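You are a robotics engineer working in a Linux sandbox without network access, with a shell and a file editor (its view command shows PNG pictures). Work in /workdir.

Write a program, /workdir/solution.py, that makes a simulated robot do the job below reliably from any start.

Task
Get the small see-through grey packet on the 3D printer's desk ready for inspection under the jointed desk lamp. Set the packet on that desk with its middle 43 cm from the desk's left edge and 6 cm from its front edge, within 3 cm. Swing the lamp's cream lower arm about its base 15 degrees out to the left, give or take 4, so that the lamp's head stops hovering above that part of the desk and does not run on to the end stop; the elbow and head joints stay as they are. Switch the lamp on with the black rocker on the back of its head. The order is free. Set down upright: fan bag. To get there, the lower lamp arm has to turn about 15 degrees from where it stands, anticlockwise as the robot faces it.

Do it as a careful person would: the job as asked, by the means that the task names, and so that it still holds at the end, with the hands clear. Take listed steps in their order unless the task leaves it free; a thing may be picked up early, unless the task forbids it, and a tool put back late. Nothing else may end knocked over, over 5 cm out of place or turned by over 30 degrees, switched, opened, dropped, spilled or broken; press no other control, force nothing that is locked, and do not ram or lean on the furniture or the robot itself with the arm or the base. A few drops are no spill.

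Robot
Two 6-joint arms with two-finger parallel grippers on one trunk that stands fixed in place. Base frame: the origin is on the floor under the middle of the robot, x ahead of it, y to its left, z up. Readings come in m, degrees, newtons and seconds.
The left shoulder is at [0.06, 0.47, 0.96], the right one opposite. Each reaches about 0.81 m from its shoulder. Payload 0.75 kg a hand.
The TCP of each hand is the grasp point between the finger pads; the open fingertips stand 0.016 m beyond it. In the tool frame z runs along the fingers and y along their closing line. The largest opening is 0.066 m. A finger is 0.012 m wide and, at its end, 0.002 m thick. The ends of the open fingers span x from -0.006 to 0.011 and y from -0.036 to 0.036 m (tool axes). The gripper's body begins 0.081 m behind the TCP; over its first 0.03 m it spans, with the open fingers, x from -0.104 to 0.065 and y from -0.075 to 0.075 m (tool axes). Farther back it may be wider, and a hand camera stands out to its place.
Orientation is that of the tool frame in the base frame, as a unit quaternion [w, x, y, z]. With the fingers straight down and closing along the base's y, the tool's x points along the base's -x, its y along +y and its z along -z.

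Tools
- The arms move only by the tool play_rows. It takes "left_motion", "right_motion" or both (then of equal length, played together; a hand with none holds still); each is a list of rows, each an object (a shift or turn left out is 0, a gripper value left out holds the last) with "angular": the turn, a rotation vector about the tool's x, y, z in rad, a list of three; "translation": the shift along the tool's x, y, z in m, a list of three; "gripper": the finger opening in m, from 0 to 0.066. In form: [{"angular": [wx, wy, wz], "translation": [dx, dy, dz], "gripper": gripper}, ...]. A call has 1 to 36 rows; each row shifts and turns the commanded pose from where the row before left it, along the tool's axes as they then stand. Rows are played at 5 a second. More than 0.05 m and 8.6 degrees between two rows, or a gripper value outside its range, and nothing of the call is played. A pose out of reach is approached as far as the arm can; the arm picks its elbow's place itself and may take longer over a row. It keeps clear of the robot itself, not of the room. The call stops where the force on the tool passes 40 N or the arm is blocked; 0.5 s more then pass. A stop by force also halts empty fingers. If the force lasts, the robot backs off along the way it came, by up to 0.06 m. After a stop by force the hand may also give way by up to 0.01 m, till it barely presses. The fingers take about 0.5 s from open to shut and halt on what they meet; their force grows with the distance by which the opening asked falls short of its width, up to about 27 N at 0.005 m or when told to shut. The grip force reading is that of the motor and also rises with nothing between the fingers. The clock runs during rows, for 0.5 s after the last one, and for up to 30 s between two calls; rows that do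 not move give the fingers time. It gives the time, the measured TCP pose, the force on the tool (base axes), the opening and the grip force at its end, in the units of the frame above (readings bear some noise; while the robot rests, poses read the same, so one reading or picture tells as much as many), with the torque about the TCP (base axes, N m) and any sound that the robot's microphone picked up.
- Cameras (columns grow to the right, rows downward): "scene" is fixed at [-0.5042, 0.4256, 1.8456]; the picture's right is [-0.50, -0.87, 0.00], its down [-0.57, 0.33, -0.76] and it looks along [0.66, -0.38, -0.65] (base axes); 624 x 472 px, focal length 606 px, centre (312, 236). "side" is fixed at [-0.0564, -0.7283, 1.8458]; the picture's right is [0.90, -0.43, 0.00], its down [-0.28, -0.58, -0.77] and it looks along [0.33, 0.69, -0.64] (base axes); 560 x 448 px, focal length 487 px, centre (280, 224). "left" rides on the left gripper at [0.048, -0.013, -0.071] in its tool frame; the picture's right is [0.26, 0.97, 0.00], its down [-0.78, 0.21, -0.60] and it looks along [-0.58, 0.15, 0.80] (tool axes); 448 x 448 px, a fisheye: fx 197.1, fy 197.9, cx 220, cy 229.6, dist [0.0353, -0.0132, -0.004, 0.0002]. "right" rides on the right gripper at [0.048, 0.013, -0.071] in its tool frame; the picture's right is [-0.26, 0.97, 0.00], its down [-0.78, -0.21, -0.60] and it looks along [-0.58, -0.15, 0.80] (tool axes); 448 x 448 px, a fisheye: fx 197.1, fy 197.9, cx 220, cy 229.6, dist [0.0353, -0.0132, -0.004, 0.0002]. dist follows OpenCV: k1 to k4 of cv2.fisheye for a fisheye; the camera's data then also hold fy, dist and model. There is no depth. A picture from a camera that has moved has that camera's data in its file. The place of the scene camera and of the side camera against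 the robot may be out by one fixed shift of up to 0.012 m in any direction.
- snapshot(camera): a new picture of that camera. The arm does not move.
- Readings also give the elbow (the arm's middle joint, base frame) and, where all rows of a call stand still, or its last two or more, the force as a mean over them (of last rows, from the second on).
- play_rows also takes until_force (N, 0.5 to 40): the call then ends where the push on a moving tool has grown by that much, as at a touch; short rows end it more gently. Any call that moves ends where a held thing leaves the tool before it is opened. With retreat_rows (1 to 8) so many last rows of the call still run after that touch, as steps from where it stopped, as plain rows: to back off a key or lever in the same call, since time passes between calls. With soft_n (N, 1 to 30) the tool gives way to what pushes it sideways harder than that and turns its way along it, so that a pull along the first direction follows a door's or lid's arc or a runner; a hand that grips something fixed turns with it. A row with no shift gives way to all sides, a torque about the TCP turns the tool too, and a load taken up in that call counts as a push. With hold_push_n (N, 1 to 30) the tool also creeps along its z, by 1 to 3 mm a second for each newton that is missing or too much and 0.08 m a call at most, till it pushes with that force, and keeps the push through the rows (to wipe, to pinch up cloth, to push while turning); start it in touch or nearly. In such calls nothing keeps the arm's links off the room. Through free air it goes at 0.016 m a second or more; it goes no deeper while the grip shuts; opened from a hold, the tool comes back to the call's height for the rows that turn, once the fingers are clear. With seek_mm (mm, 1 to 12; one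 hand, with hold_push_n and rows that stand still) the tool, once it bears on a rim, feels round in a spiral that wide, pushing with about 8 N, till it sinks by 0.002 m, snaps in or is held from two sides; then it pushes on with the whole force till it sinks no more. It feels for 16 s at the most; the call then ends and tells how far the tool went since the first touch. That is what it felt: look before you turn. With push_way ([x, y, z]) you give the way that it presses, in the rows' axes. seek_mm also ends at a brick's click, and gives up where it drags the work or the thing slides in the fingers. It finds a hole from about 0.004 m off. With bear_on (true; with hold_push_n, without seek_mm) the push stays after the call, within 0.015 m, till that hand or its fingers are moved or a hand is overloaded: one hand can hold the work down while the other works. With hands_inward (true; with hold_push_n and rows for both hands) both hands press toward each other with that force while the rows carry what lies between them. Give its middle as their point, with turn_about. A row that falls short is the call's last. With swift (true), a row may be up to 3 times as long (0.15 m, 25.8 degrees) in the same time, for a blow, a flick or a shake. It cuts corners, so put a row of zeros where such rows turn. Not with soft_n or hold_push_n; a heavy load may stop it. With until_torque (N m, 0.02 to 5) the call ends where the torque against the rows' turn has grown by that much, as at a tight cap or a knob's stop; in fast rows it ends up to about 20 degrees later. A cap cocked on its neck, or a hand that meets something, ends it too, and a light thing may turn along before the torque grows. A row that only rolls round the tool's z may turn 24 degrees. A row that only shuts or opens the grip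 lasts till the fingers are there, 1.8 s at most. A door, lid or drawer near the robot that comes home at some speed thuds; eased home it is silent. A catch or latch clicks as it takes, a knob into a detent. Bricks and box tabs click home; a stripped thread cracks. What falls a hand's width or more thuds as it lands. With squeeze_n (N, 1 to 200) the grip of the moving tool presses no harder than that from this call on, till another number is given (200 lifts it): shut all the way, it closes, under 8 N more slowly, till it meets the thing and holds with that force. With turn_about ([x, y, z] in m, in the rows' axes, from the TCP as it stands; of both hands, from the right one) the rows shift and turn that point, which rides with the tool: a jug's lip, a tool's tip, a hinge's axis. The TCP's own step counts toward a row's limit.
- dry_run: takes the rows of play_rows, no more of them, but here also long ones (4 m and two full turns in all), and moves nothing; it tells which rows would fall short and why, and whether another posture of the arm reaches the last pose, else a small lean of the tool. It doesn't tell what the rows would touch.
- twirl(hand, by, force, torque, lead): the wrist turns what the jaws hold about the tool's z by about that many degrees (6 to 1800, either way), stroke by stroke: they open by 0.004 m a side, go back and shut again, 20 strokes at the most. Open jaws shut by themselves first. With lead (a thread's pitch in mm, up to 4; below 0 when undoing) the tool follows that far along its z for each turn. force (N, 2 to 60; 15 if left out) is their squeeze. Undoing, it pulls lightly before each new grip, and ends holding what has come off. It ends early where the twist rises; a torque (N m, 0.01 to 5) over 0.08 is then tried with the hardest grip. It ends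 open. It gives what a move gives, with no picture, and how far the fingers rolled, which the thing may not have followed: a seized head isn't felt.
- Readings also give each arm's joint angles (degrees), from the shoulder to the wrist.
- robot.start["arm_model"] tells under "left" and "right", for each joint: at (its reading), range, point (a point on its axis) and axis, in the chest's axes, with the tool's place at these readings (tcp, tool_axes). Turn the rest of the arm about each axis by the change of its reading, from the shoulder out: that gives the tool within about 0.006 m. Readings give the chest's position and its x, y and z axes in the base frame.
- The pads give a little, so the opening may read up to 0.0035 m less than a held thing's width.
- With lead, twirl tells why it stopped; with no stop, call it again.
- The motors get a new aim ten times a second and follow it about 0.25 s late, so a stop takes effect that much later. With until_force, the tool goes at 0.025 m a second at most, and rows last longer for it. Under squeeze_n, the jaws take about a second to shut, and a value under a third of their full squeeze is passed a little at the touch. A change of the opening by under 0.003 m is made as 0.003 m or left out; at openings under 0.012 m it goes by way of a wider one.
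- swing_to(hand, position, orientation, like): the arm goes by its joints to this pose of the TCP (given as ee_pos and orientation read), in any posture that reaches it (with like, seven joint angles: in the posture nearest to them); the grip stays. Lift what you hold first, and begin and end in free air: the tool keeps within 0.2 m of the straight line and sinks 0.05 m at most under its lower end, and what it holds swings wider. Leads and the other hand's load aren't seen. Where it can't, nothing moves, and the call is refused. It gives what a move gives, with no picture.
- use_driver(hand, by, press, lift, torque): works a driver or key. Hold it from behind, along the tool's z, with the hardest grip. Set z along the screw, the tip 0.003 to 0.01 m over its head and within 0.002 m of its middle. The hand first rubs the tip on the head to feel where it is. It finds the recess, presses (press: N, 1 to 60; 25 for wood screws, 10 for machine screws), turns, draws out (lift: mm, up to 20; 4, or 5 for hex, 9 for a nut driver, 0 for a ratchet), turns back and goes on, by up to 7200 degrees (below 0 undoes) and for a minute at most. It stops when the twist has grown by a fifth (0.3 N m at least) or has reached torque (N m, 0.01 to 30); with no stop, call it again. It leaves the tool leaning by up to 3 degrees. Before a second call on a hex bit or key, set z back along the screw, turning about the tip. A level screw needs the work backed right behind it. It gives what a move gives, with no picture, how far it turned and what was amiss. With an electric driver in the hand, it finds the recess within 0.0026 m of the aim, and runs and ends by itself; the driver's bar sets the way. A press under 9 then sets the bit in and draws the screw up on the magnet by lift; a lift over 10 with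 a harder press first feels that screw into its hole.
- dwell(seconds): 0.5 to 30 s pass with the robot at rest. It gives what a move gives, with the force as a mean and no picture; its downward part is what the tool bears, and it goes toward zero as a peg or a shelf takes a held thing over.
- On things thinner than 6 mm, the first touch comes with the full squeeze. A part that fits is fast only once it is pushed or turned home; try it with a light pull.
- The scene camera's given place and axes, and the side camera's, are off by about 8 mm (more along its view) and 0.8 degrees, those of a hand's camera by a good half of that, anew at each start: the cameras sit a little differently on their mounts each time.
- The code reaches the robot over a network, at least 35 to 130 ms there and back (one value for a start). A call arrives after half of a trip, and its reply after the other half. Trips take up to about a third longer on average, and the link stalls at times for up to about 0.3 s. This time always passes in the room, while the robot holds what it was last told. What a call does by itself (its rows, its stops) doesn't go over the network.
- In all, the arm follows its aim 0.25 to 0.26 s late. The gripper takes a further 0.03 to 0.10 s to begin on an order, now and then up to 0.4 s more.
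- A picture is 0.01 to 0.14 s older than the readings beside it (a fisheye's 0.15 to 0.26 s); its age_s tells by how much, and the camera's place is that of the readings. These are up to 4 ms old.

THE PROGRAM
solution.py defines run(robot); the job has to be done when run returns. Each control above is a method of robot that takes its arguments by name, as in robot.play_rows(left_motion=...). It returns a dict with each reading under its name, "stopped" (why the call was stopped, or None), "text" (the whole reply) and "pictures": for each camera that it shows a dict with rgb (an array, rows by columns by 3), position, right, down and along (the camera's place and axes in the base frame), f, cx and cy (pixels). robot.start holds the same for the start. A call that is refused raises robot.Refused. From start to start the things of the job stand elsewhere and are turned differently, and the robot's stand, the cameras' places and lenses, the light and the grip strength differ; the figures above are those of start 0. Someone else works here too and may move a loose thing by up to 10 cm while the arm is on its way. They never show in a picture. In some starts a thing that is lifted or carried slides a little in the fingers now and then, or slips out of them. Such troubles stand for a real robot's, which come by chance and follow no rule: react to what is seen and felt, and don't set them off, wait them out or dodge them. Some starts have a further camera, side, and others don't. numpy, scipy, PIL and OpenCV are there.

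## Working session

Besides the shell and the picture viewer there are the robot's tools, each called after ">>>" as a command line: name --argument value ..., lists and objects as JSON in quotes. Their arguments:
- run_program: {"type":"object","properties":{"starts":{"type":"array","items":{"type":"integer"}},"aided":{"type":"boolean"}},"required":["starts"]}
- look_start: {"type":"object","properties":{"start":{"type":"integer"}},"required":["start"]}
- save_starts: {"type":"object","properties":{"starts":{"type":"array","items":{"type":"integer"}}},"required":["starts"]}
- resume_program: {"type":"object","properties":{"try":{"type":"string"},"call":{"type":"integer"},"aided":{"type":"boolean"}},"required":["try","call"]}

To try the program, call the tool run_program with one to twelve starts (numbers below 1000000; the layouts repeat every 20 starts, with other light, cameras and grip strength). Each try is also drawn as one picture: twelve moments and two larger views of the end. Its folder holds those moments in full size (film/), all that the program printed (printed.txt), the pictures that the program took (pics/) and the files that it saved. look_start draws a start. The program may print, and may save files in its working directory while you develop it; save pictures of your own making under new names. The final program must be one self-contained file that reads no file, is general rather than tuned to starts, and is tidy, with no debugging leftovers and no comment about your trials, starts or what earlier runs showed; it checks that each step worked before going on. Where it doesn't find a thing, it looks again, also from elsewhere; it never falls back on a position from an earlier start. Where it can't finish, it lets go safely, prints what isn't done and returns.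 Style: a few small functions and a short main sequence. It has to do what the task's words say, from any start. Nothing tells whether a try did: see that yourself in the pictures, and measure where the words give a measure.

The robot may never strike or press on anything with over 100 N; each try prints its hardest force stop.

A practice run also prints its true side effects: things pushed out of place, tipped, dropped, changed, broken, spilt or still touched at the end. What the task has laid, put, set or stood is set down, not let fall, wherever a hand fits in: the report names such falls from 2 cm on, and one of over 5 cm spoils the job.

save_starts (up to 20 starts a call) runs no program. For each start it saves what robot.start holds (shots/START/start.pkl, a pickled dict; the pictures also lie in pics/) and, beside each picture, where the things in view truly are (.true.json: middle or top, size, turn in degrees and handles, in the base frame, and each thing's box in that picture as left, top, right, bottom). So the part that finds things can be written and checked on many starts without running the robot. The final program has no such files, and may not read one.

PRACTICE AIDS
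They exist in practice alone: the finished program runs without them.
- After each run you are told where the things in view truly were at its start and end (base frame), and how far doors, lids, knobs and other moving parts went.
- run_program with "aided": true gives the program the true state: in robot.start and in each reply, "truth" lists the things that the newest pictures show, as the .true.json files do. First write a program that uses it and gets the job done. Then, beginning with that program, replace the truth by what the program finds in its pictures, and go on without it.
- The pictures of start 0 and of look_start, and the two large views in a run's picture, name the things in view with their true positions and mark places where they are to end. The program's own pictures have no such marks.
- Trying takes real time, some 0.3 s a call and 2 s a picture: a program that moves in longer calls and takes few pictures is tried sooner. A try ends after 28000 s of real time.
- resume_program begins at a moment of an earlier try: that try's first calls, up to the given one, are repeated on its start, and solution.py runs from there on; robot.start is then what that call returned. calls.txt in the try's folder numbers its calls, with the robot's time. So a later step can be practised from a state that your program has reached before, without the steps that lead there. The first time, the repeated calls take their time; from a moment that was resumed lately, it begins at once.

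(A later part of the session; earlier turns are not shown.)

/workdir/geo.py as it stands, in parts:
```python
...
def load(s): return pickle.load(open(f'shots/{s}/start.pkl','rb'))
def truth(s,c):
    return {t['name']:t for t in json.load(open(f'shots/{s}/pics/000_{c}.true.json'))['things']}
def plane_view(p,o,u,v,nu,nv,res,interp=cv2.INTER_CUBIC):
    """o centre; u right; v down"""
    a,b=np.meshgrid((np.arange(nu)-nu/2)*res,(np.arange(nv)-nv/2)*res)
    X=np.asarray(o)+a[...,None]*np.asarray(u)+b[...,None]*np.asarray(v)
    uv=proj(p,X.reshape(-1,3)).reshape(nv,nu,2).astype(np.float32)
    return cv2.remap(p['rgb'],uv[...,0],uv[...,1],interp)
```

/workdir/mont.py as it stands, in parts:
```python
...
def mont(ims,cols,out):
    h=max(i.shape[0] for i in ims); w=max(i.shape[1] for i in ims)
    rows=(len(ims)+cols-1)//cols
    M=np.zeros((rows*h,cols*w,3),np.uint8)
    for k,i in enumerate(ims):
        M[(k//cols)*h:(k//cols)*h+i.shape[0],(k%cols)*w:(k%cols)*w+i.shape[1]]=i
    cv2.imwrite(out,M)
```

```bash
cd /workdir && cat kin.py plan.py lv.py tri.py ba.py mont.py; ls runs runs/*; cat t4.py
```

```text
import numpy as np
from scipy.spatial.transform import Rotation as Rot
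from scipy.optimize import least_squares
def fk(m,q,chest=np.array([0,0,0.96])):
    R=np.eye(3); t=np.zeros(3); pts=[]; axs=[]
    for at,p,a,qq in zip(m['at'],m['point'],m['axis'],q):
        p=np.array(p); a=np.array(a)
        pts.append(R@p+t+chest); axs.append(R@a)
        r=Rot.from_rotvec(a*np.radians(qq-at)).as_matrix()
        t=t+R@(p-r@p); R=R@r
    return R@np.array(m['tcp'])+t+chest, R@np.array(m['tool_axes']).T, np.array(pts), np.array(axs)
def ik(m,p,Rm,q0):
    idx=[0,1,3,4,5,6]
    lo=np.array(m['range'])[idx,0]; hi=np.array(m['range'])[idx,1]
    def full(x):
        q=np.zeros(7); q[idx]=x; return q
    def res(x):
        pp,RR,_,_=fk(m,full(x)); return np.r_[(pp-p)*5,Rot.from_matrix(RR@Rm.T).as_rotvec()]
    r=least_squares(res,np.clip(np.array(q0)[idx],lo+.01,hi-.01),bounds=(lo,hi))
    return full(r.x),np.linalg.norm(r.fun)
def aim(az,tilt,roll=0):
    """tilt from straight down toward azimuth az"""
    D=np.diag([-1.,1,-1])
    return (Rot.from_euler('z',az,degrees=True)*Rot.from_euler('y',-tilt,degrees=True)).as_matrix()@D@Rot.from_euler('z',roll,degrees=True).as_matrix()
from kin import *; from geo import *
np.set_printoptions(precision=3,suppress=True,linewidth=160)
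M=load(0)['arm_model']
def show(h,seq):
    q=M[h]['at']
    for p,a in seq:
        q,e=ik(M[h],np.array(p),aim(*a),q); _,_,pts,_=fk(M[h],q)
        print(h,p,a,'q',np.round(q[[0,1,3,4,5,6]]),'err %.3f'%e,'elbow',pts[3],'wrist',pts[5])
if __name__=='__main__':
    show('left',[((0.22,0.45,1.12),(0,0)),((0.24,0.52,0.95),(0,0)),((0.24,0.40,1.0),(0,0)),((0.22,0.30,1.05),(0,0)),((0.24,0.29,0.92),(-20,20)),((0.28,0.30,0.86),(-20,35)),((0.335,0.298,0.775),(-20,40)),((0.27,0.28,0.775),(-20,20)),((0.31,0.22,0.775),(-20,30)),
      ((0.2,0.3,1.05),(-45,40)),((0.15,0.25,1.25),(-45,60)),((0.12,0.15,1.30),(-30,65)),((0.195,0.098,1.267),(-30,70)),((0.195,0.098,1.267),(0,70)),((0.195,0.2,1.2),(0,70)),((0.195,0.2,1.2),(-20,70))])
    show('right',[((0.22,-0.45,1.12),(0,0)),((0.18,-0.35,1.05),(30,45)),((0.15,-0.25,1.0),(30,70)),((0.2,-0.24,1.0),(20,90)),((0.297,-0.23,0.99),(20,90)),((0.297,-0.23,0.99),(0,90,0)),((0.297,-0.23,0.99),(0,90,29)),((0.297,-0.18,1.01),(0,90,14)),((0.297,-0.23,0.99),(0,90,-29))])
import pickle,sys,cv2,numpy as np
from mont import mont
def pics(run):
    L=pickle.load(open(f'runs/{run}/log.pkl','rb'))
    return [(t,r['pictures'][t[1]]) for t,r in L if t[0]=='snap']
def gam(rgb,g=0.7): return (255*(rgb[...,::-1]/255.)**g).astype(np.uint8)
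if __name__=='__main__':
    P=pics(sys.argv[1]); idx=eval(sys.argv[2]); k=float(sys.argv[3]); cols=int(sys.argv[4])
    ims=[]
    for i in idx:
        im=cv2.resize(gam(P[i][1]['rgb']),None,fx=k,fy=k,interpolation=cv2.INTER_CUBIC); cv2.putText(im,f'{i} {P[i][0][2]}',(5,20),0,0.6,(0,255,0),2); ims.append(im)
    mont(ims,cols,sys.argv[5] if len(sys.argv)>5 else 'view/a.png')
from geo import *
from scipy.spatial.transform import Rotation as Rot
from scipy.optimize import least_squares
def shift(s):
    for c in ['scene','left','side']:
        T=truth(s,c)
        if 'lower lamp arm' in T: return np.array(T['lower lamp arm']['pivot'])-[0.297,-0.128,0.802]
def refined(s,c):
    d=load(s); p=dict(d['pictures'][c]); T=truth(s,c); X=[];U=[]
    for n in ['fan bag','desk lamp switch','left belt knob','right belt knob','printer menu dial','remote control','printer power switch']:
        t=T.get(n)
        if t and 'box' in t:
            b=t['box']; X.append(t['centre']); U.append([(b[0]+b[2])/2,(b[1]+b[3])/2])
    X=np.array(X);U=np.array(U)
    def mk(x):
        q=dict(p); A=axes(p)@Rot.from_rotvec(x[:3]).as_matrix().T
        q['right'],q['down'],q['along']=A; q['position']=p['position']+x[3:]; return q
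    r=least_squares(lambda x:np.r_[(proj(mk(x),X)-U).ravel(),x[:3]/0.015,x[3:]/0.01],np.zeros(6),loss='soft_l1')
    return mk(r.x)
def onz(p,uv,z):
    r=rays(p,uv); return p['position']+r*((z-p['position'][2])/r[:,2])[:,None]
def onx(p,uv,x):
    r=rays(p,uv); return p['position']+r*((x-p['position'][0])/r[:,0])[:,None]
import sys,pickle,itertools
from geo import *; from kin import *
from scipy.sparse import lil_matrix
np.set_printoptions(precision=2,suppress=True,linewidth=170)
def frames(run,cams=('left','right')):
    L=pickle.load(open(f'runs/{run}/log.pkl','rb')); out=[]; last=None
    for t,r in L:
        if 'left_ee_pos' in r: last=r
        for c,p in r.get('pictures',{}).items():
            if c in cams: out.append(dict(cam=c,p=p,r=last,tag=t[2],truth=r.get('truth')))
    return L[0][1],out
def fmask(F,cam):
    ims=np.array([cv2.cvtColor(f['p']['rgb'],cv2.COLOR_RGB2GRAY) for f in F if f['cam']==cam]).astype(float)
    m=np.zeros((448,448),np.uint8); cv2.circle(m,(220,229),215,255,-1); m[405:]=0
    polys=[np.array([(0,180),(165,165),(165,200),(100,350),(60,400),(0,400)]),np.array([(275,195),(448,250),(448,400),(300,400),(275,250)])]
    for q in polys:
        if cam=='right': q=np.c_[440-q[:,0],q[:,1]]
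        cv2.fillPoly(m,[q.astype(np.int32)],0)
    return m
def tracks(F):
    sift=cv2.SIFT_create(contrastThreshold=0.015)
    for f in F:
        g=cv2.cvtColor(f['p']['rgb'],cv2.COLOR_RGB2GRAY); g=(255*(g/255.)**0.6).astype(np.uint8)
        k,d=sift.detectAndCompute(g,fmask(F,f['cam'])); f['uv']=np.array([x.pt for x in k])-0.25; d=np.sqrt(d/d.sum(1,keepdims=True)); f['d']=d; f['ray']=rays(f['p'],f['uv'])
    M=[]
    for i,j in itertools.combinations(range(len(F)),2):
        a,b=F[i],F[j]; D=2-2*a['d']@b['d'].T; o=np.argsort(D,1); n=np.arange(len(D))
        ok=(D[n,o[:,0]]<0.55*D[n,o[:,1]])&(D.argmin(0)[o[:,0]]==n)
        for u in n[ok]: M.append((i,u,j,o[u,0]))
    return np.array(M)
if __name__=='__main__':
    st,F=frames(sys.argv[1]); M=tracks(F); print(len(M))
    uvi=np.array([F[i]['uv'][u] for i,u,j,v in M]); ri=np.array([F[i]['ray'][u] for i,u,j,v in M]); rj=np.array([F[j]['ray'][v] for i,u,j,v in M])
    C=np.array([f['p']['position'] for f in F]); I=M[:,0]; J=M[:,2]
    anch=[]
    for k,f in enumerate(F):
        T=f['truth']
        if k==0 and T is not None: print(type(T), T.keys() if isinstance(T,dict) else T[0])
    pickle.dump((st,F,M),open('ba.pkl','wb'))
import cv2,numpy as np,sys
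def mont(ims,cols,out):
    h=max(i.shape[0] for i in ims); w=max(i.shape[1] for i in ims)
    rows=(len(ims)+cols-1)//cols
    M=np.zeros((rows*h,cols*w,3),np.uint8)
    for k,i in enumerate(ims):
        M[(k//cols)*h:(k//cols)*h+i.shape[0],(k%cols)*w:(k%cols)*w+i.shape[1]]=i
    cv2.imwrite(out,M)
runs:
002_start0
003_start0

runs/002_start0:
calls.txt
film
film.png
log.pkl
pics
printed.txt
solution.py

runs/003_start0:
calls.txt
film
film.png
log.pkl
pics
printed.txt
solution.py
from lev import *; from lv import *
P=pics('003_start0'); P2=pics('002_start0')
def lv(p): return turned(p,level(p),np.array(p['position']))
ims=[]
Q=[lv(p) for p in [P2[9][1],P2[10][1],P[15][1],P[25][1]]]
for e in (30,40):
  for q in Q:
    print(q['position']); a=np.radians(e); u=np.array([np.sin(a),0,np.cos(a)])
    im=gam(plane_view(q,np.array([0.197,0.098,1.266]),(0,-1,0),-u,440,440,0.0002)).copy()
    cv2.circle(im,(220,220),2,(0,255,0))
    for k in range(0,440,50): cv2.line(im,(k,0),(k,8),(0,255,0)); cv2.line(im,(0,k),(8,k),(0,255,0))
    ims.append(im)
for s,c,ctr in [(2,'scene',0),(14,'scene',0),(5,'scene',0),(7,'scene',0)]:
    from tri import refined,shift
    q=refined(s,c); im=gam(plane_view(q,np.array([0.23,0.098,1.24])+shift(s),(1,0,0),(0,0,-1),440,440,0.0005)).copy(); ims.append(im)
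mont(ims,4,'view/a.png')
```

```bash
cd /workdir && cat runs/003_start0/printed.txt | cut -c1-330; cat t1.py t2.py t3.py; python3 -c "
from geo import *
T=truth(0,'left')
for k,v in T.items(): print(k,v)
"
```

```text
left  to [0.22 0.44 1.08] err [ 1.4 -0.4 -0.7] rot [0.3 0.3 0.1] q [11.0, -36.7, 0.0, 118.4, -0.3, 98.6, 11.0] F [8.3, -0.2, 7.9] w 0.066 None t 1.8 0.1 []
left  to [0.24 0.32 0.95] err [0.3 1.1 2.6] rot [-0.1 -0.5  0.3] q [55.2, -26.7, 0.0, 139.2, -21.3, 60.3, 75.0] F [-0.2, 0.7, 7.1] w 0.066 None t 4.0 0.1 []
left pre0.1 to [0.2717 0.2868 0.8496] err [3.7022 0.7619 2.0956] rot [ 0.  -0.4  0.4] q [66.9, 1.2, 0.0, 147.0, -66.1, 43.7, 132.0] F [0.8, 0.3, 7.3] w 0.066 None t 6.2 0.0 []
   truth fan bag {'centre': [0.289, 0.272, 0.773], 'tilt': 0, 'yaw': 146.0, 'foot_top_z': [0.75, 0.796]}
left pre0.05 to [0.3033 0.2924 0.8113] err [1.4511 3.4809 1.5978] rot [ 0.4 -0.3  0. ] q [59.3, 11.1, 0.0, 146.6, -82.1, 37.8, 143.7] F [-6.0, 7.3, 6.2] w 0.066 None t 7.9 0.1 []
   truth fan bag {'centre': [0.289, 0.272, 0.773], 'tilt': 0, 'yaw': 146.0, 'foot_top_z': [0.75, 0.796]}
left pre0.0 to [0.335 0.298 0.773] err [1.  2.7 1.7] rot [ 0.5 -0.2  0.1] q [52.3, 21.7, 0.0, 143.3, -98.6, 35.6, 155.9] F [-6.3, 5.5, 8.1] w 0.066 None t 9.5 0.1 []
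   truth fan bag {'centre': [0.289, 0.272, 0.773], 'tilt': 0, 'yaw': 146.0, 'foot_top_z': [0.75, 0.796]}
left shut to [0.335 0.298 0.773] err [1.9 1.7 0.5] rot [ 0.5  0.  -0. ] q [52.1, 21.9, 0.0, 143.0, -98.6, 35.3, 155.6] F [-0.9, 3.5, 2.3] w 0.0003 None t 14.9 0.0 []
   truth fan bag {'centre': [0.289, 0.272, 0.773], 'tilt': 0, 'yaw': 146.0, 'foot_top_z': [0.75, 0.796]}
left lift to [0.335 0.298 0.793] err [ 1.6  3.6 -5.5] rot [1.5 0.4 0.1] q [52.2, 18.6, 0.0, 143.0, -92.3, 35.2, 148.0] F [4.5, -5.4, -12.1] w 0.0003 None t 16.6 0.1 []
   truth fan bag {'centre': [0.289, 0.272, 0.773], 'tilt': 0, 'yaw': 146.0, 'foot_top_z': [0.75, 0.796]}
left carry to [0.31  0.22  0.793] err [2.4 3.7 0. ] rot [ 0.1 -0.1  0.1] q [65.0, 21.9, 0.0, 132.5, -73.7, 40.6, 139.7] F [-2.3, 10.0, 4.5] w 0.0003 None t 18.8 0.0 []
   truth fan bag {'centre': [0.289, 0.272, 0.773], 'tilt': 0, 'yaw': 146.0, 'foot_top_z': [0.75, 0.796]}
left down to [0.31  0.22  0.773] err [2.7 4.5 1.1] rot [ 0.6 -0.3  0.1] q [65.0, 25.8, 0.0, 132.0, -77.4, 40.1, 144.4] F [-3.2, 7.8, 7.1] w 0.0003 None t 20.9 0.0 []
   truth fan bag {'centre': [0.289, 0.272, 0.773], 'tilt': 0, 'yaw': 146.0, 'foot_top_z': [0.75, 0.796]}
left open to [0.31  0.22  0.773] err [3.1 3.4 0.9] rot [ 0.4 -0.4  0.3] q [65.1, 25.9, 0.0, 131.8, -77.3, 40.0, 144.6] F [-2.9, 5.3, 7.6] w 0.0655 None t 22.5 0.0 []
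   truth fan bag {'centre': [0.281, 0.292, 0.773], 'tilt': 0, 'yaw': 155.0, 'foot_top_z': [0.75, 0.796]}
left back to [0.2467 0.2088 0.8496] err [ 2.9022  2.2619 -7.0044] rot [1.2 0.1 0.3] q [77.5, 11.9, 0.0, 133.2, -56.4, 50.8, 130.6] F [4.1, -7.9, -10.5] w 0.0655 None t 24.7 0.1 []
   truth fan bag {'centre': [0.278, 0.293, 0.773], 'tilt': 0, 'yaw': 152.0, 'foot_top_z': [0.75, 0.796]}
left  to [0.2  0.3  1.05] err [ 0.6  0.6 -6.4] rot [ 1.5 -0.4 -0.3] q [77.1, -34.6, 0.0, 129.3, -30.2, 80.5, 80.2] F [0.2, -1.9, -8.6] w 0.0276 None t 27.5 0.0 []
left  to [0.13 0.25 1.25] err [-1.   0.2 -4. ] rot [ 0.6 -0.4  0.2] q [118.1, -24.5, 0.0, 97.5, -64.4, 114.2, 82.8] F [5.4, 5.9, -10.7] w 0.0 None t 30.1 21.3 []
left sw0.08 to [0.111  0.098  1.3128] err [-3.9945 -2.9    -3.4674] rot [ 0.7 -0.4 -0.4] q [109.8, 17.5, 0.0, 39.4, -78.0, 118.9, 63.5] F [4.6, 14.7, -12.7] w 0.0 None t 33.0 21.0 []
   truth lower lamp arm {'centre': [0.297, -0.214, 0.962], 'now': 8.0}
   truth upper lamp arm {'centre': [0.297, -0.124, 1.165], 'now': -8.0}
   truth desk lamp head {'centre': [0.257, 0.093, 1.228], 'now': -0.0}
   truth desk lamp switch {'centre': [0.195, 0.098, 1.267], 'now': -12.0}
left sw0.05 to [0.1382 0.098  1.3001] err [ -6.4837 -11.3    -12.5888] rot [ 2.2 -0.8 -0.1] q [106.0, 14.7, 0.0, 48.7, -74.1, 114.9, 68.1] F [-7.5, -21.2, 14.4] w 0.0 None t 34.4 21.2 []
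   truth lower lamp arm {'centre': [0.297, -0.214, 0.962], 'now': 8.0}
   truth upper lamp arm {'centre': [0.297, -0.124, 1.165], 'now': -8.0}
   truth desk lamp head {'centre': [0.257, 0.093, 1.228], 'now': -0.0}
   truth desk lamp switch {'centre': [0.195, 0.098, 1.267], 'now': -12.0}
left sw0.03 to [0.1563 0.098  1.2916] err [ -5.9098 -10.5    -12.4364] rot [ 2.2 -0.7 -0.1] q [103.4, 12.2, 0.0, 54.0, -72.0, 111.9, 70.3] F [-6.6, -20.0, 13.6] w 0.0 None t 35.9 20.9 []
   truth lower lamp arm {'centre': [0.297, -0.214, 0.962], 'now': 8.0}
   truth upper lamp arm {'centre': [0.297, -0.124, 1.165], 'now': -8.0}
   truth desk lamp head {'centre': [0.257, 0.093, 1.228], 'now': -0.0}
   truth desk lamp switch {'centre': [0.195, 0.098, 1.267], 'now': -12.0}
left sw0.015 to [0.1699 0.098  1.2853] err [ -5.2045 -10.2    -11.4972] rot [ 2.2 -0.7 -0.1] q [101.3, 10.8, 0.0, 57.1, -70.8, 109.5, 71.5] F [-4.8, -18.9, 12.9] w 0.0 None t 37.1 20.7 []
   truth lower lamp arm {'centre': [0.297, -0.214, 0.962], 'now': 8.0}
   truth upper lamp arm {'centre': [0.297, -0.124, 1.165], 'now': -8.0}
   truth desk lamp head {'centre': [0.257, 0.093, 1.228], 'now': -0.0}
   truth desk lamp switch {'centre': [0.195, 0.098, 1.267], 'now': -12.0}
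left sw0.008 to [0.1762 0.098  1.2823] err [ -5.9486 -11.     -11.6388] rot [ 2.2 -0.5 -0.2] q [100.5, 10.3, 0.0, 58.3, -70.1, 108.5, 71.9] F [-6.6, -18.4, 12.3] w 0.0 None t 38.3 21.0 []
   truth lower lamp arm {'centre': [0.297, -0.214, 0.962], 'now': 8.0}
   truth upper lamp arm {'centre': [0.297, -0.124, 1.165], 'now': -8.0}
   truth desk lamp head {'centre': [0.257, 0.093, 1.228], 'now': -0.0}
   truth desk lamp switch {'centre': [0.195, 0.098, 1.267], 'now': -12.0}
left sw0.004 to [0.1799 0.098  1.2806] err [ -9.2738 -10.8    -10.3484] rot [ 1.9 -0.4 -0.8] q [100.5, 9.8, 0.0, 59.1, -69.8, 107.8, 72.3] F [-10.3, -18.2, 13.5] w 0.0 None t 39.6 21.0 []
   truth lower lamp arm {'centre': [0.297, -0.214, 0.962], 'now': 8.0}
   truth upper lamp arm {'centre': [0.297, -0.124, 1.165], 'now': -8.0}
   truth desk lamp head {'centre': [0.257, 0.093, 1.228], 'now': -0.1}
   truth desk lamp switch {'centre': [0.195, 0.098, 1.267], 'now': -12.0}
left sw0 to [0.1835 0.098  1.279 ] err [-12.5991 -10.5     -9.3579] rot [ 1.8 -0.3 -1.1] q [100.5, 9.4, 0.0, 59.6, -69.5, 107.5, 72.5] F [-13.6, -14.2, 13.5] w 0.0 None t 40.8 20.7 []
   truth lower lamp arm {'centre': [0.297, -0.214, 0.962], 'now': 8.0}
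   truth upper lamp arm {'centre': [0.297, -0.124, 1.165], 'now': -8.1}
   truth desk lamp head {'centre': [0.257, 0.094, 1.227], 'now': -0.2}
   truth desk lamp switch {'centre': [0.195, 0.099, 1.266], 'now': -12.0}
left sw-0.003 to [0.1862 0.098  1.2777] err [-15.018 -10.     -9.09 ] rot [ 1.6 -0.1 -1.4] q [100.4, 8.9, 0.0, 60.4, -69.1, 107.0, 72.9] F [-16.2, -13.7, 15.1] w 0.0 None t 42.0 20.5 []
   truth lower lamp arm {'centre': [0.297, -0.214, 0.962], 'now': 8.0}
   truth upper lamp arm {'centre': [0.297, -0.124, 1.164], 'now': -8.3}
   truth desk lamp head {'centre': [0.257, 0.094, 1.226], 'now': -0.2}
   truth desk lamp switch {'centre': [0.195, 0.099, 1.265], 'now': -12.0}
left sw-0.006 to [0.1889 0.098  1.2764] err [-17.6369  -9.9     -8.3222] rot [ 1.5  0.  -1.7] q [100.4, 8.7, 0.0, 60.7, -68.8, 106.8, 73.0] F [-20.7, -11.3, 14.1] w 0.0 None t 43.3 20.9 []
   truth lower lamp arm {'centre': [0.297, -0.214, 0.962], 'now': 8.0}
   truth upper lamp arm {'centre': [0.297, -0.124, 1.164], 'now': -8.3}
   truth desk lamp head {'centre': [0.257, 0.094, 1.226], 'now': -0.4}
   truth desk lamp switch {'centre': [0.195, 0.099, 1.264], 'now': -12.0}
left sw-0.009 to [0.1917 0.098  1.2752] err [-20.0558  -9.5     -8.0543] rot [ 1.4  0.3 -2.1] q [100.4, 8.3, 0.0, 61.4, -68.4, 106.3, 73.2] F [-24.1, -10.5, 15.4] w 0.0 None t 44.5 21.1 []
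   truth lower lamp arm {'centre': [0.297, -0.214, 0.962], 'now': 8.0}
   truth upper lamp arm {'centre': [0.297, -0.123, 1.164], 'now': -8.4}
   truth desk lamp head {'centre': [0.257, 0.094, 1.225], 'now': -0.5}
   truth desk lamp switch {'centre': [0.195, 0.1, 1.263], 'now': -12.0}
left off to [0.1382 0.098  1.3001] err [-2.0837 -2.2    -3.6888] rot [ 0.6 -0.3 -0.1] q [105.7, 12.8, 0.0, 49.3, -73.8, 114.6, 68.3] F [5.3, 17.4, -14.6] w 0.0 None t 46.1 21.0 ['heard: click']
   truth lower lamp arm {'centre': [0.297, -0.214, 0.962], 'now': 8.0}
   truth upper lamp arm {'centre': [0.297, -0.123, 1.164], 'now': -8.4}
   truth desk lamp head {'centre': [0.257, 0.094, 1.227], 'now': 0.9}
   truth desk lamp switch {'centre': [0.196, 0.098, 1.267], 'now': 12.0}
left  to [0.12 0.4  1.25] err [  1.6 -84.8  12. ] rot [-0.  -4.7  5. ] q [129.8, -33.8, 0.0, 97.0, -63.9, 125.3, 78.3] F [-2.4, -7.7, 9.0] w 0.0 None t 48.7 21.2 []
right  to [ 0.22 -0.45  1.12] err [ 1.2  0.7 -0.2] rot [ 0.   0.6 -0.1] q [7.2, -35.2, 0.0, 109.7, 0.1, 106.1, 7.3] F [7.0, -0.5, 8.3] w 0.066 None t 50.5 0.1 []
right look to [ 0.156  -0.2644  1.048 ] err [-0.0461 -1.1216  0.0668] rot [0.2 0.  0.1] q [118.2, -23.5, 0.0, 143.8, -65.8, 96.0, 155.0] F [1.5, 0.3, 3.8] w 0.066 None t 53.5 0.0 []
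right near to [ 0.2406 -0.2495  1.0211] err [ 0.2816 -0.9449  2.2892] rot [-0.1 -0.3 -0.2] q [92.2, -21.3, 0.0, 147.9, -80.4, 74.0, 154.5] F [-4.4, 0.9, 6.7] w 0.066 None t 55.3 0.0 []
right at to [ 0.297  -0.2395  1.0032] err [-0.6    -2.9938 -0.3625] rot [-0.7 -0.2 -0.2] q [76.1, -14.8, 0.0, 147.4, -92.5, 61.3, 159.4] F [-5.4, -8.9, 1.9] w 0.066 None t 57.3 0.1 []
   truth lower lamp arm {'centre': [0.297, -0.214, 0.962], 'now': 8.0}
   truth upper lamp arm {'centre': [0.297, -0.123, 1.164], 'now': -8.4}
   truth desk lamp head {'centre': [0.257, 0.094, 1.227], 'now': 0.9}
   truth desk lamp switch {'centre': [0.196, 0.098, 1.267], 'now': 12.0}
right shut to [ 0.297  -0.2395  1.0032] err [ 1.3    -6.3938 -3.2625] rot [-0.6  0.3 -1.3] q [75.6, -14.5, 0.0, 147.4, -91.8, 61.3, 159.6] F [-4.4, -4.1, 0.0] w 0.0255 None t 60.5 13.7 []
   truth lower lamp arm {'centre': [0.297, -0.211, 0.964], 'now': 6.9}
   truth upper lamp arm {'centre': [0.297, -0.116, 1.163], 'now': -8.5}
   truth desk lamp head {'centre': [0.257, 0.102, 1.222], 'now': 0.9}
   truth desk lamp switch {'centre': [0.196, 0.108, 1.262], 'now': 12.0}
right a26 to [ 0.297  -0.2288  1.0087] err [ 1.2    -8.6746 -4.8226] rot [-0.   0.6 -1.3] q [76.3, -13.5, 0.0, 144.9, -89.4, 61.9, 155.1] F [-4.0, -18.2, -2.3] w 0.0255 None t 62.2 13.6 []
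   truth lower lamp arm {'centre': [0.297, -0.204, 0.967], 'now': 4.6}
   truth upper lamp arm {'centre': [0.297, -0.102, 1.163], 'now': -8.5}
   truth desk lamp head {'centre': [0.257, 0.119, 1.212], 'now': 0.8}
   truth desk lamp switch {'centre': [0.196, 0.126, 1.252], 'now': 12.0}
right a23 to [ 0.297  -0.2179  1.0137] err [ 1.3    -8.3318 -4.8161] rot [-0.3  0.7 -1.6] q [77.2, -11.7, 0.0, 141.5, -86.8, 63.3, 149.9] F [-2.9, -17.4, -2.6] w 0.0255 None t 63.8 13.4 []
   truth lower lamp arm {'centre': [0.297, -0.195, 0.971], 'now': 1.4}
   truth upper lamp arm {'centre': [0.297, -0.082, 1.161], 'now': -8.5}
   truth desk lamp head {'centre': [0.257, 0.141, 1.198], 'now': 0.8}
   truth desk lamp switch {'centre': [0.196, 0.15, 1.237], 'now': 12.0}
right a20 to [ 0.297  -0.2067  1.0181] err [ 1.2    -8.7354 -5.1293] rot [-0.1  0.3 -1.3] q [77.9, -10.0, 0.0, 138.6, -85.2, 64.5, 145.7] F [-1.3, -17.3, -3.3] w 0.0255 None t 65.5 13.5 []
   truth lower lamp arm {'centre': [0.297, -0.187, 0.974], 'now': -1.5}
   truth upper lamp arm {'centre': [0.297, -0.064, 1.158], 'now': -8.5}
   truth desk lamp head {'centre': [0.257, 0.161, 1.183], 'now': 0.7}
   truth desk lamp switch {'centre': [0.196, 0.172, 1.222], 'now': 12.0}
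right a17 to [ 0.297  -0.1952  1.022 ] err [ 1.4    -7.9545 -5.1501] rot [-0.2  0.5 -1.4] q [78.6, -7.9, 0.0, 135.1, -82.9, 65.7, 140.5] F [-1.7, -17.7, -2.9] w 0.0255 None t 67.1 13.3 []
   truth lower lamp arm {'centre': [0.297, -0.177, 0.977], 'now': -4.8}
   truth upper lamp arm {'centre': [0.297, -0.043, 1.153], 'now': -8.6}
   truth desk lamp head {'centre': [0.257, 0.183, 1.166], 'now': 0.7}
   truth desk lamp switch {'centre': [0.196, 0.196, 1.204], 'now': 12.0}
right a14 to [ 0.297  -0.1836  1.0252] err [ 1.2   -7.858 -5.168] rot [-0.2  0.6 -1.4] q [79.2, -5.9, 0.0, 131.9, -81.4, 67.0, 136.3] F [-2.2, -17.7, -4.1] w 0.0255 None t 68.8 12.9 []
   truth lower lamp arm {'centre': [0.297, -0.167, 0.98], 'now': -7.8}
   truth upper lamp arm {'centre': [0.297, -0.025, 1.148], 'now': -8.6}
   truth desk lamp head {'centre': [0.257, 0.201, 1.149], 'now': 0.6}
   truth desk lamp switch {'centre': [0.196, 0.217, 1.186], 'now': 12.0}
right open to [ 0.297  -0.1836  1.0252] err [ 0.3   -3.758 -1.868] rot [-0.4 -0.3 -0.2] q [79.6, -5.8, 0.0, 131.7, -82.3, 67.0, 136.1] F [-0.7, -9.0, 0.3] w 0.0655 None t 70.2 0.0 []
   truth lower lamp arm {'centre': [0.297, -0.167, 0.98], 'now': -7.8}
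   truth upper lamp arm {'centre': [0.297, -0.025, 1.148], 'now': -8.6}
   truth desk lamp head {'centre': [0.257, 0.201, 1.149], 'now': 0.6}
   truth desk lamp switch {'centre': [0.196, 0.217, 1.186], 'now': 12.0}
right  to [ 0.203  -0.1919  1.0584] err [ 0.7693 -0.4837 -7.7541] rot [-1.7 -0.9  0.2] q [99.7, -9.9, 0.0, 130.2, -71.3, 84.9, 133.2] F [1.8, 1.8, -7.4] w 0.0655 None t 72.6 0.1 []
right look to [ 0.156  -0.2644  1.048 ] err [-0.5461  1.3784 -2.3332] rot [-0.8 -0.9  0.3] q [118.1, -22.4, 0.0, 143.8, -66.2, 95.9, 155.0] F [-2.4, 12.2, -1.4] w 0.0655 None t 74.3 0.0 []
   truth lower lamp arm {'centre': [0.297, -0.167, 0.98], 'now': -7.8}
   truth upper lamp arm {'centre': [0.297, -0.025, 1.148], 'now': -8.6}
   truth desk lamp head {'centre': [0.257, 0.201, 1.149], 'now': 0.6}
   truth desk lamp switch {'centre': [0.196, 0.217, 1.186], 'now': 12.0}
from lev import *; from mont import mont; from tri import onz
import pickle
np.set_printoptions(precision=2,suppress=True,linewidth=170)
out=[]; E={k:[] for k in (0,0.05,0.071,0.1,0.15,0.2)}; Q=[]
for s in range(20):
    d=load(s); p=d['pictures']['left']; T=truth(s,'left'); R=level(p)
    t=T['fan bag']; b=t['box']; uv=np.array([(b[0]+b[2])/2,(b[1]+b[3])/2])
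    for k in E:
        q=turned(p,R,np.array(d['left_ee_pos'])+[0,0,k]); E[k].append((onz(q,uv,0.773)[0]-t['centre'])[:2]*1000)
    q=turned(p,R,np.array(p['position'])); Q.append(q)
    v=plane_view(q,(0.36,0.37,0.75),(0,-1,0),(-1,0,0),460,160,0.002)
    f=v.astype(np.float32)+4; sat=(f[...,0]-f[...,2])/(f[...,0]+f[...,2])
    if s<10: out+= [v[...,::-1], cv2.applyColorMap(np.clip(sat*255,0,255).astype(np.uint8),cv2.COLORMAP_TURBO)]
    else: out+= [v[...,::-1], cv2.applyColorMap(np.clip(sat*255,0,255).astype(np.uint8),cv2.COLORMAP_TURBO)]
for k in E: print(k,np.mean(E[k],0),np.std(E[k],0))
pickle.dump(Q,open('startlev.pkl','wb'))
mont(out,4,'view/a.png')
from lev import *; from lv import *
P=pics('003_start0'); P2=pics('002_start0')
def lv(p): return turned(p,level(p),np.array(p['position']))
ims=[]
for p in [P2[3][1],P2[6][1],P[12][1],P[9][1],P[13][1],P2[14][1]]:
    q=lv(p); print(q['position'])
    im=gam(plane_view(q,(0.39,0.15,0.85),(0,-1,0),(0,0,-1),900,400,0.0007)).copy()
    for z in (0.75,0.8,0.85,0.9): 
        r=int(200-(z-0.85)/0.0007); cv2.line(im,(0,r),(900,r),(0,255,0),1); cv2.putText(im,str(z),(0,r),0,0.4,(0,255,0))
    for y in (0.4,0.3,0.2,0.1,0,-0.1):
        c=int(450-(y-0.15)/0.0007); cv2.line(im,(c,0),(c,20),(0,255,0),1); cv2.putText(im,str(y),(c,30),0,0.4,(0,255,0))
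    ims.append(im)
mont(ims,2,'view/a.png')
from lev import *; from lv import *
P=pics('003_start0'); P2=pics('002_start0')
def lv(p): return turned(p,level(p),np.array(p['position']))
ims=[]
for p,a in [(P2[13][1],29),(P2[14][1],29),(P2[15][1],29),(P[28][1],29),(P[29][1],29),(P[30][1],29),(P[39][1],13.2),(P[38][1],13.2),(P[37][1],13.2)]:
    q=lv(p); print(q['position']); a=np.radians(a); u=np.array([0,-np.sin(a),np.cos(a)]); w=np.array([0,-np.cos(a),-np.sin(a)])
    im=gam(plane_view(q,np.array([0.297,-0.128,0.802])+0.16*u,w,-u,200,900,0.0005)).copy()
    for r in range(0,36,5):
        y=int(450-(r/100-0.16)/0.0005); cv2.line(im,(97,y),(103,y),(0,255,0),1); cv2.putText(im,str(r),(0,y),0,0.4,(0,255,0))
    ims.append(im)
mont(ims,9,'view/a.png')
fan bag {'name': 'fan bag', 'centre': [0.335, 0.298, 0.773], 'size': [0.044, 0.044, 0.046], 'yaw': 141.0, 'tilt': 0, 'foot_top_z': [0.75, 0.796], 'box': [150, 118, 173, 141]}
printer desk {'name': 'printer desk', 'top': [0.313, 0.15, 0.75], 'size': [0.48, 0.116], 'yaw': -90.0}
lower lamp arm {'name': 'lower lamp arm', 'centre': [0.297, -0.214, 0.962], 'moves': 'turns', 'axis': [1.0, 0.0, 0.0], 'pivot': [0.297, -0.128, 0.802], 'now': 8.0, 'shut_open': [-12.0, 25.0], 'box': [6, 99, 42, 135]}
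desk lamp switch {'name': 'desk lamp switch', 'centre': [0.195, 0.098, 1.267], 'handles': [[0.192, 0.098, 1.268]], 'moves': 'turns', 'axis': [0.02, 1.0, 0.0], 'pivot': [0.197, 0.098, 1.266], 'now': -12.0, 'shut_open': [-12.0, 12.0]}
left belt knob {'name': 'left belt knob', 'centre': [0.346, 0.335, 1.247], 'handles': [[0.346, 0.335, 1.247]], 'moves': 'turns', 'axis': [1.0, 0.0, 0.0], 'pivot': [0.354, 0.335, 1.247], 'now': 180.0, 'shut_open': [0.0, 270.0]}
printer power switch {'name': 'printer power switch', 'centre': [0.475, 0.393, 1.152], 'handles': [[0.475, 0.397, 1.153]], 'moves': 'turns', 'axis': [1.0, 0.0, 0.0], 'pivot': [0.475, 0.391, 1.152], 'now': 12.0, 'shut_open': [-12.0, 12.0], 'box': [117, 320, 136, 344]}
mounted spool {'name': 'mounted spool', 'centre': [0.575, 0.47, 1.097], 'handles': [[0.483, 0.5, 1.097]], 'moves': 'turns', 'axis': [0.0, -1.0, 0.0], 'pivot': [0.575, 0.467, 1.097], 'now': -0.0, 'shut_open': [0.0, 360.0], 'box': [146, 276, 222, 398]}
blue filament {'name': 'blue filament', 'centre': [0.584, 0.423, 1.148], 'corners': [[0.718, 0.228, 1.308], [0.575, 0.479, 1.037], [0.489, 0.457, 1.077], [0.718, 0.228, 1.308]], 'top_z': 1.33, 'box': [112, 273, 206, 413]}
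remote control {'name': 'remote control', 'centre': [0.575, 0.606, 1.194], 'size': [0.018, 0.046, 0.132], 'yaw': -90.0, 'tilt': 0, 'foot_top_z': [1.128, 1.26], 'box': [258, 389, 286, 412]}
upper lamp arm {'name': 'upper lamp arm', 'centre': [0.297, -0.124, 1.165], 'moves': 'turns', 'axis': [1.0, 0.0, 0.0], 'pivot': [0.297, -0.294, 1.101], 'now': -8.0, 'shut_open': [-10.0, 40.0]}
red screwdriver {'name': 'red screwdriver', 'centre': [0.365, -0.48, 0.747], 'size': [0.028, 0.028, 0.21], 'yaw': -90.0, 'tilt': 0, 'foot_top_z': [0.642, 0.852], 'box': [7, 126, 21, 137]}
long red screwdriver {'name': 'long red screwdriver', 'centre': [0.412, -0.48, 0.734], 'size': [0.028, 0.028, 0.285], 'yaw': -60.0, 'tilt': 0, 'foot_top_z': [0.592, 0.877], 'box': [2, 129, 30, 150]}
right belt knob {'name': 'right belt knob', 'centre': [0.347, -0.11, 1.247], 'handles': [[0.346, -0.11, 1.247]], 'moves': 'turns', 'axis': [1.0, 0.0, 0.0], 'pivot': [0.354, -0.11, 1.247], 'now': 180.0, 'shut_open': [0.0, 270.0]}
desk lamp head {'name': 'desk lamp head', 'centre': [0.257, 0.093, 1.228], 'handles': [[0.235, 0.07, 1.306]], 'moves': 'turns', 'axis': [1.0, 0.0, 0.0], 'pivot': [0.297, -0.011, 1.217], 'now': -0.0, 'shut_open': [-35.0, 35.0]}
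joystick module {'name': 'joystick module', 'centre': [0.34, 0.454, 0.779], 'size': [0.165, 0.168, 0.058], 'yaw': -118.0, 'tilt': 1, 'foot_top_z': [0.747, 0.811], 'box': [210, 94, 258, 187]}
grey screwdriver {'name': 'grey screwdriver', 'centre': [0.413, -0.524, 0.732], 'size': [0.023, 0.027, 0.24], 'yaw': -30.0, 'tilt': 0, 'foot_top_z': [0.612, 0.852], 'box': [8, 134, 22, 145]}
```

View /workdir/runs/003_start0/film.png

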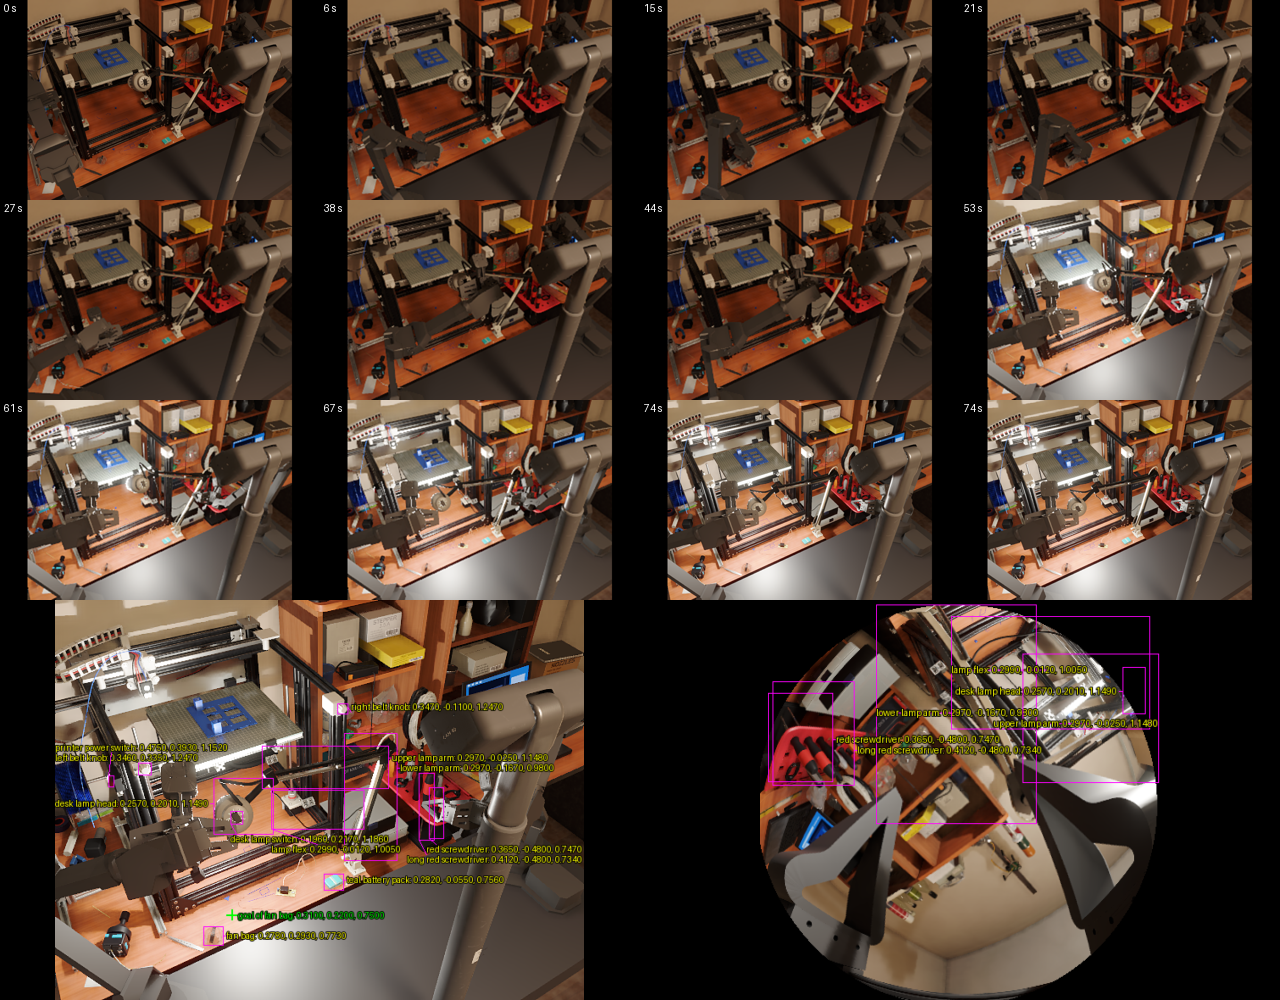

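```bash
cd /workdir && cat > t5.py <<'E'
from geo import *; from mont import mont; from lv import gam
Q=pickle.load(open('startlev.pkl','rb'))
out=[]
for s in [0,2,5,7,12,14,17,19]:
    q=Q[s]
    v=plane_view(q,(0.36,0.45,0.75),(0,-1,0),(-1,0,0),480,220,0.0016)
    f=cv2.GaussianBlur(v.astype(np.float32),(0,0),1)+4; sat=np.log(f[...,0]/f[...,2])
    out+= [gam(v), cv2.applyColorMap(np.clip((sat+0.3)*110,0,255).astype(np.uint8),cv2.COLORMAP_TURBO)]
mont(out,4,'view/a.png')
E
python3 t5.py
```

```text
(no output)
```

View /workdir/view/a.png

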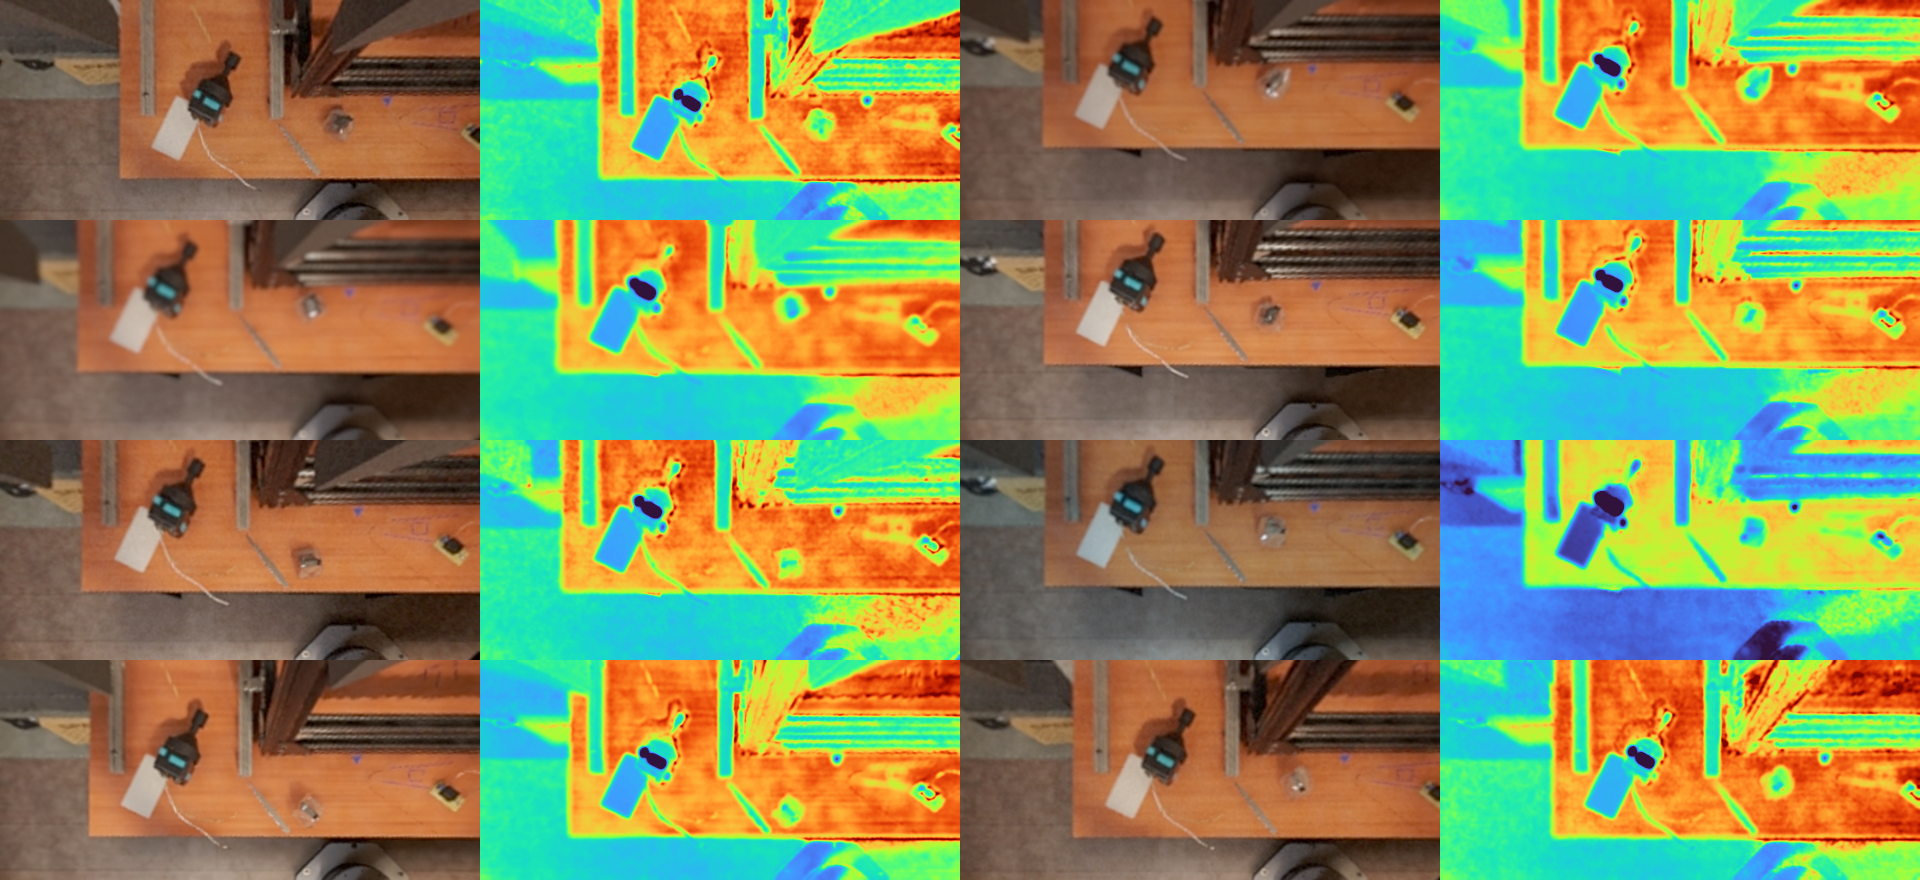

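```bash
cd /workdir && python3 lv.py 003_start0 '[0,1,2,3,12,13]' 1.45 3 view/a.png
```

```text
(no output)
```

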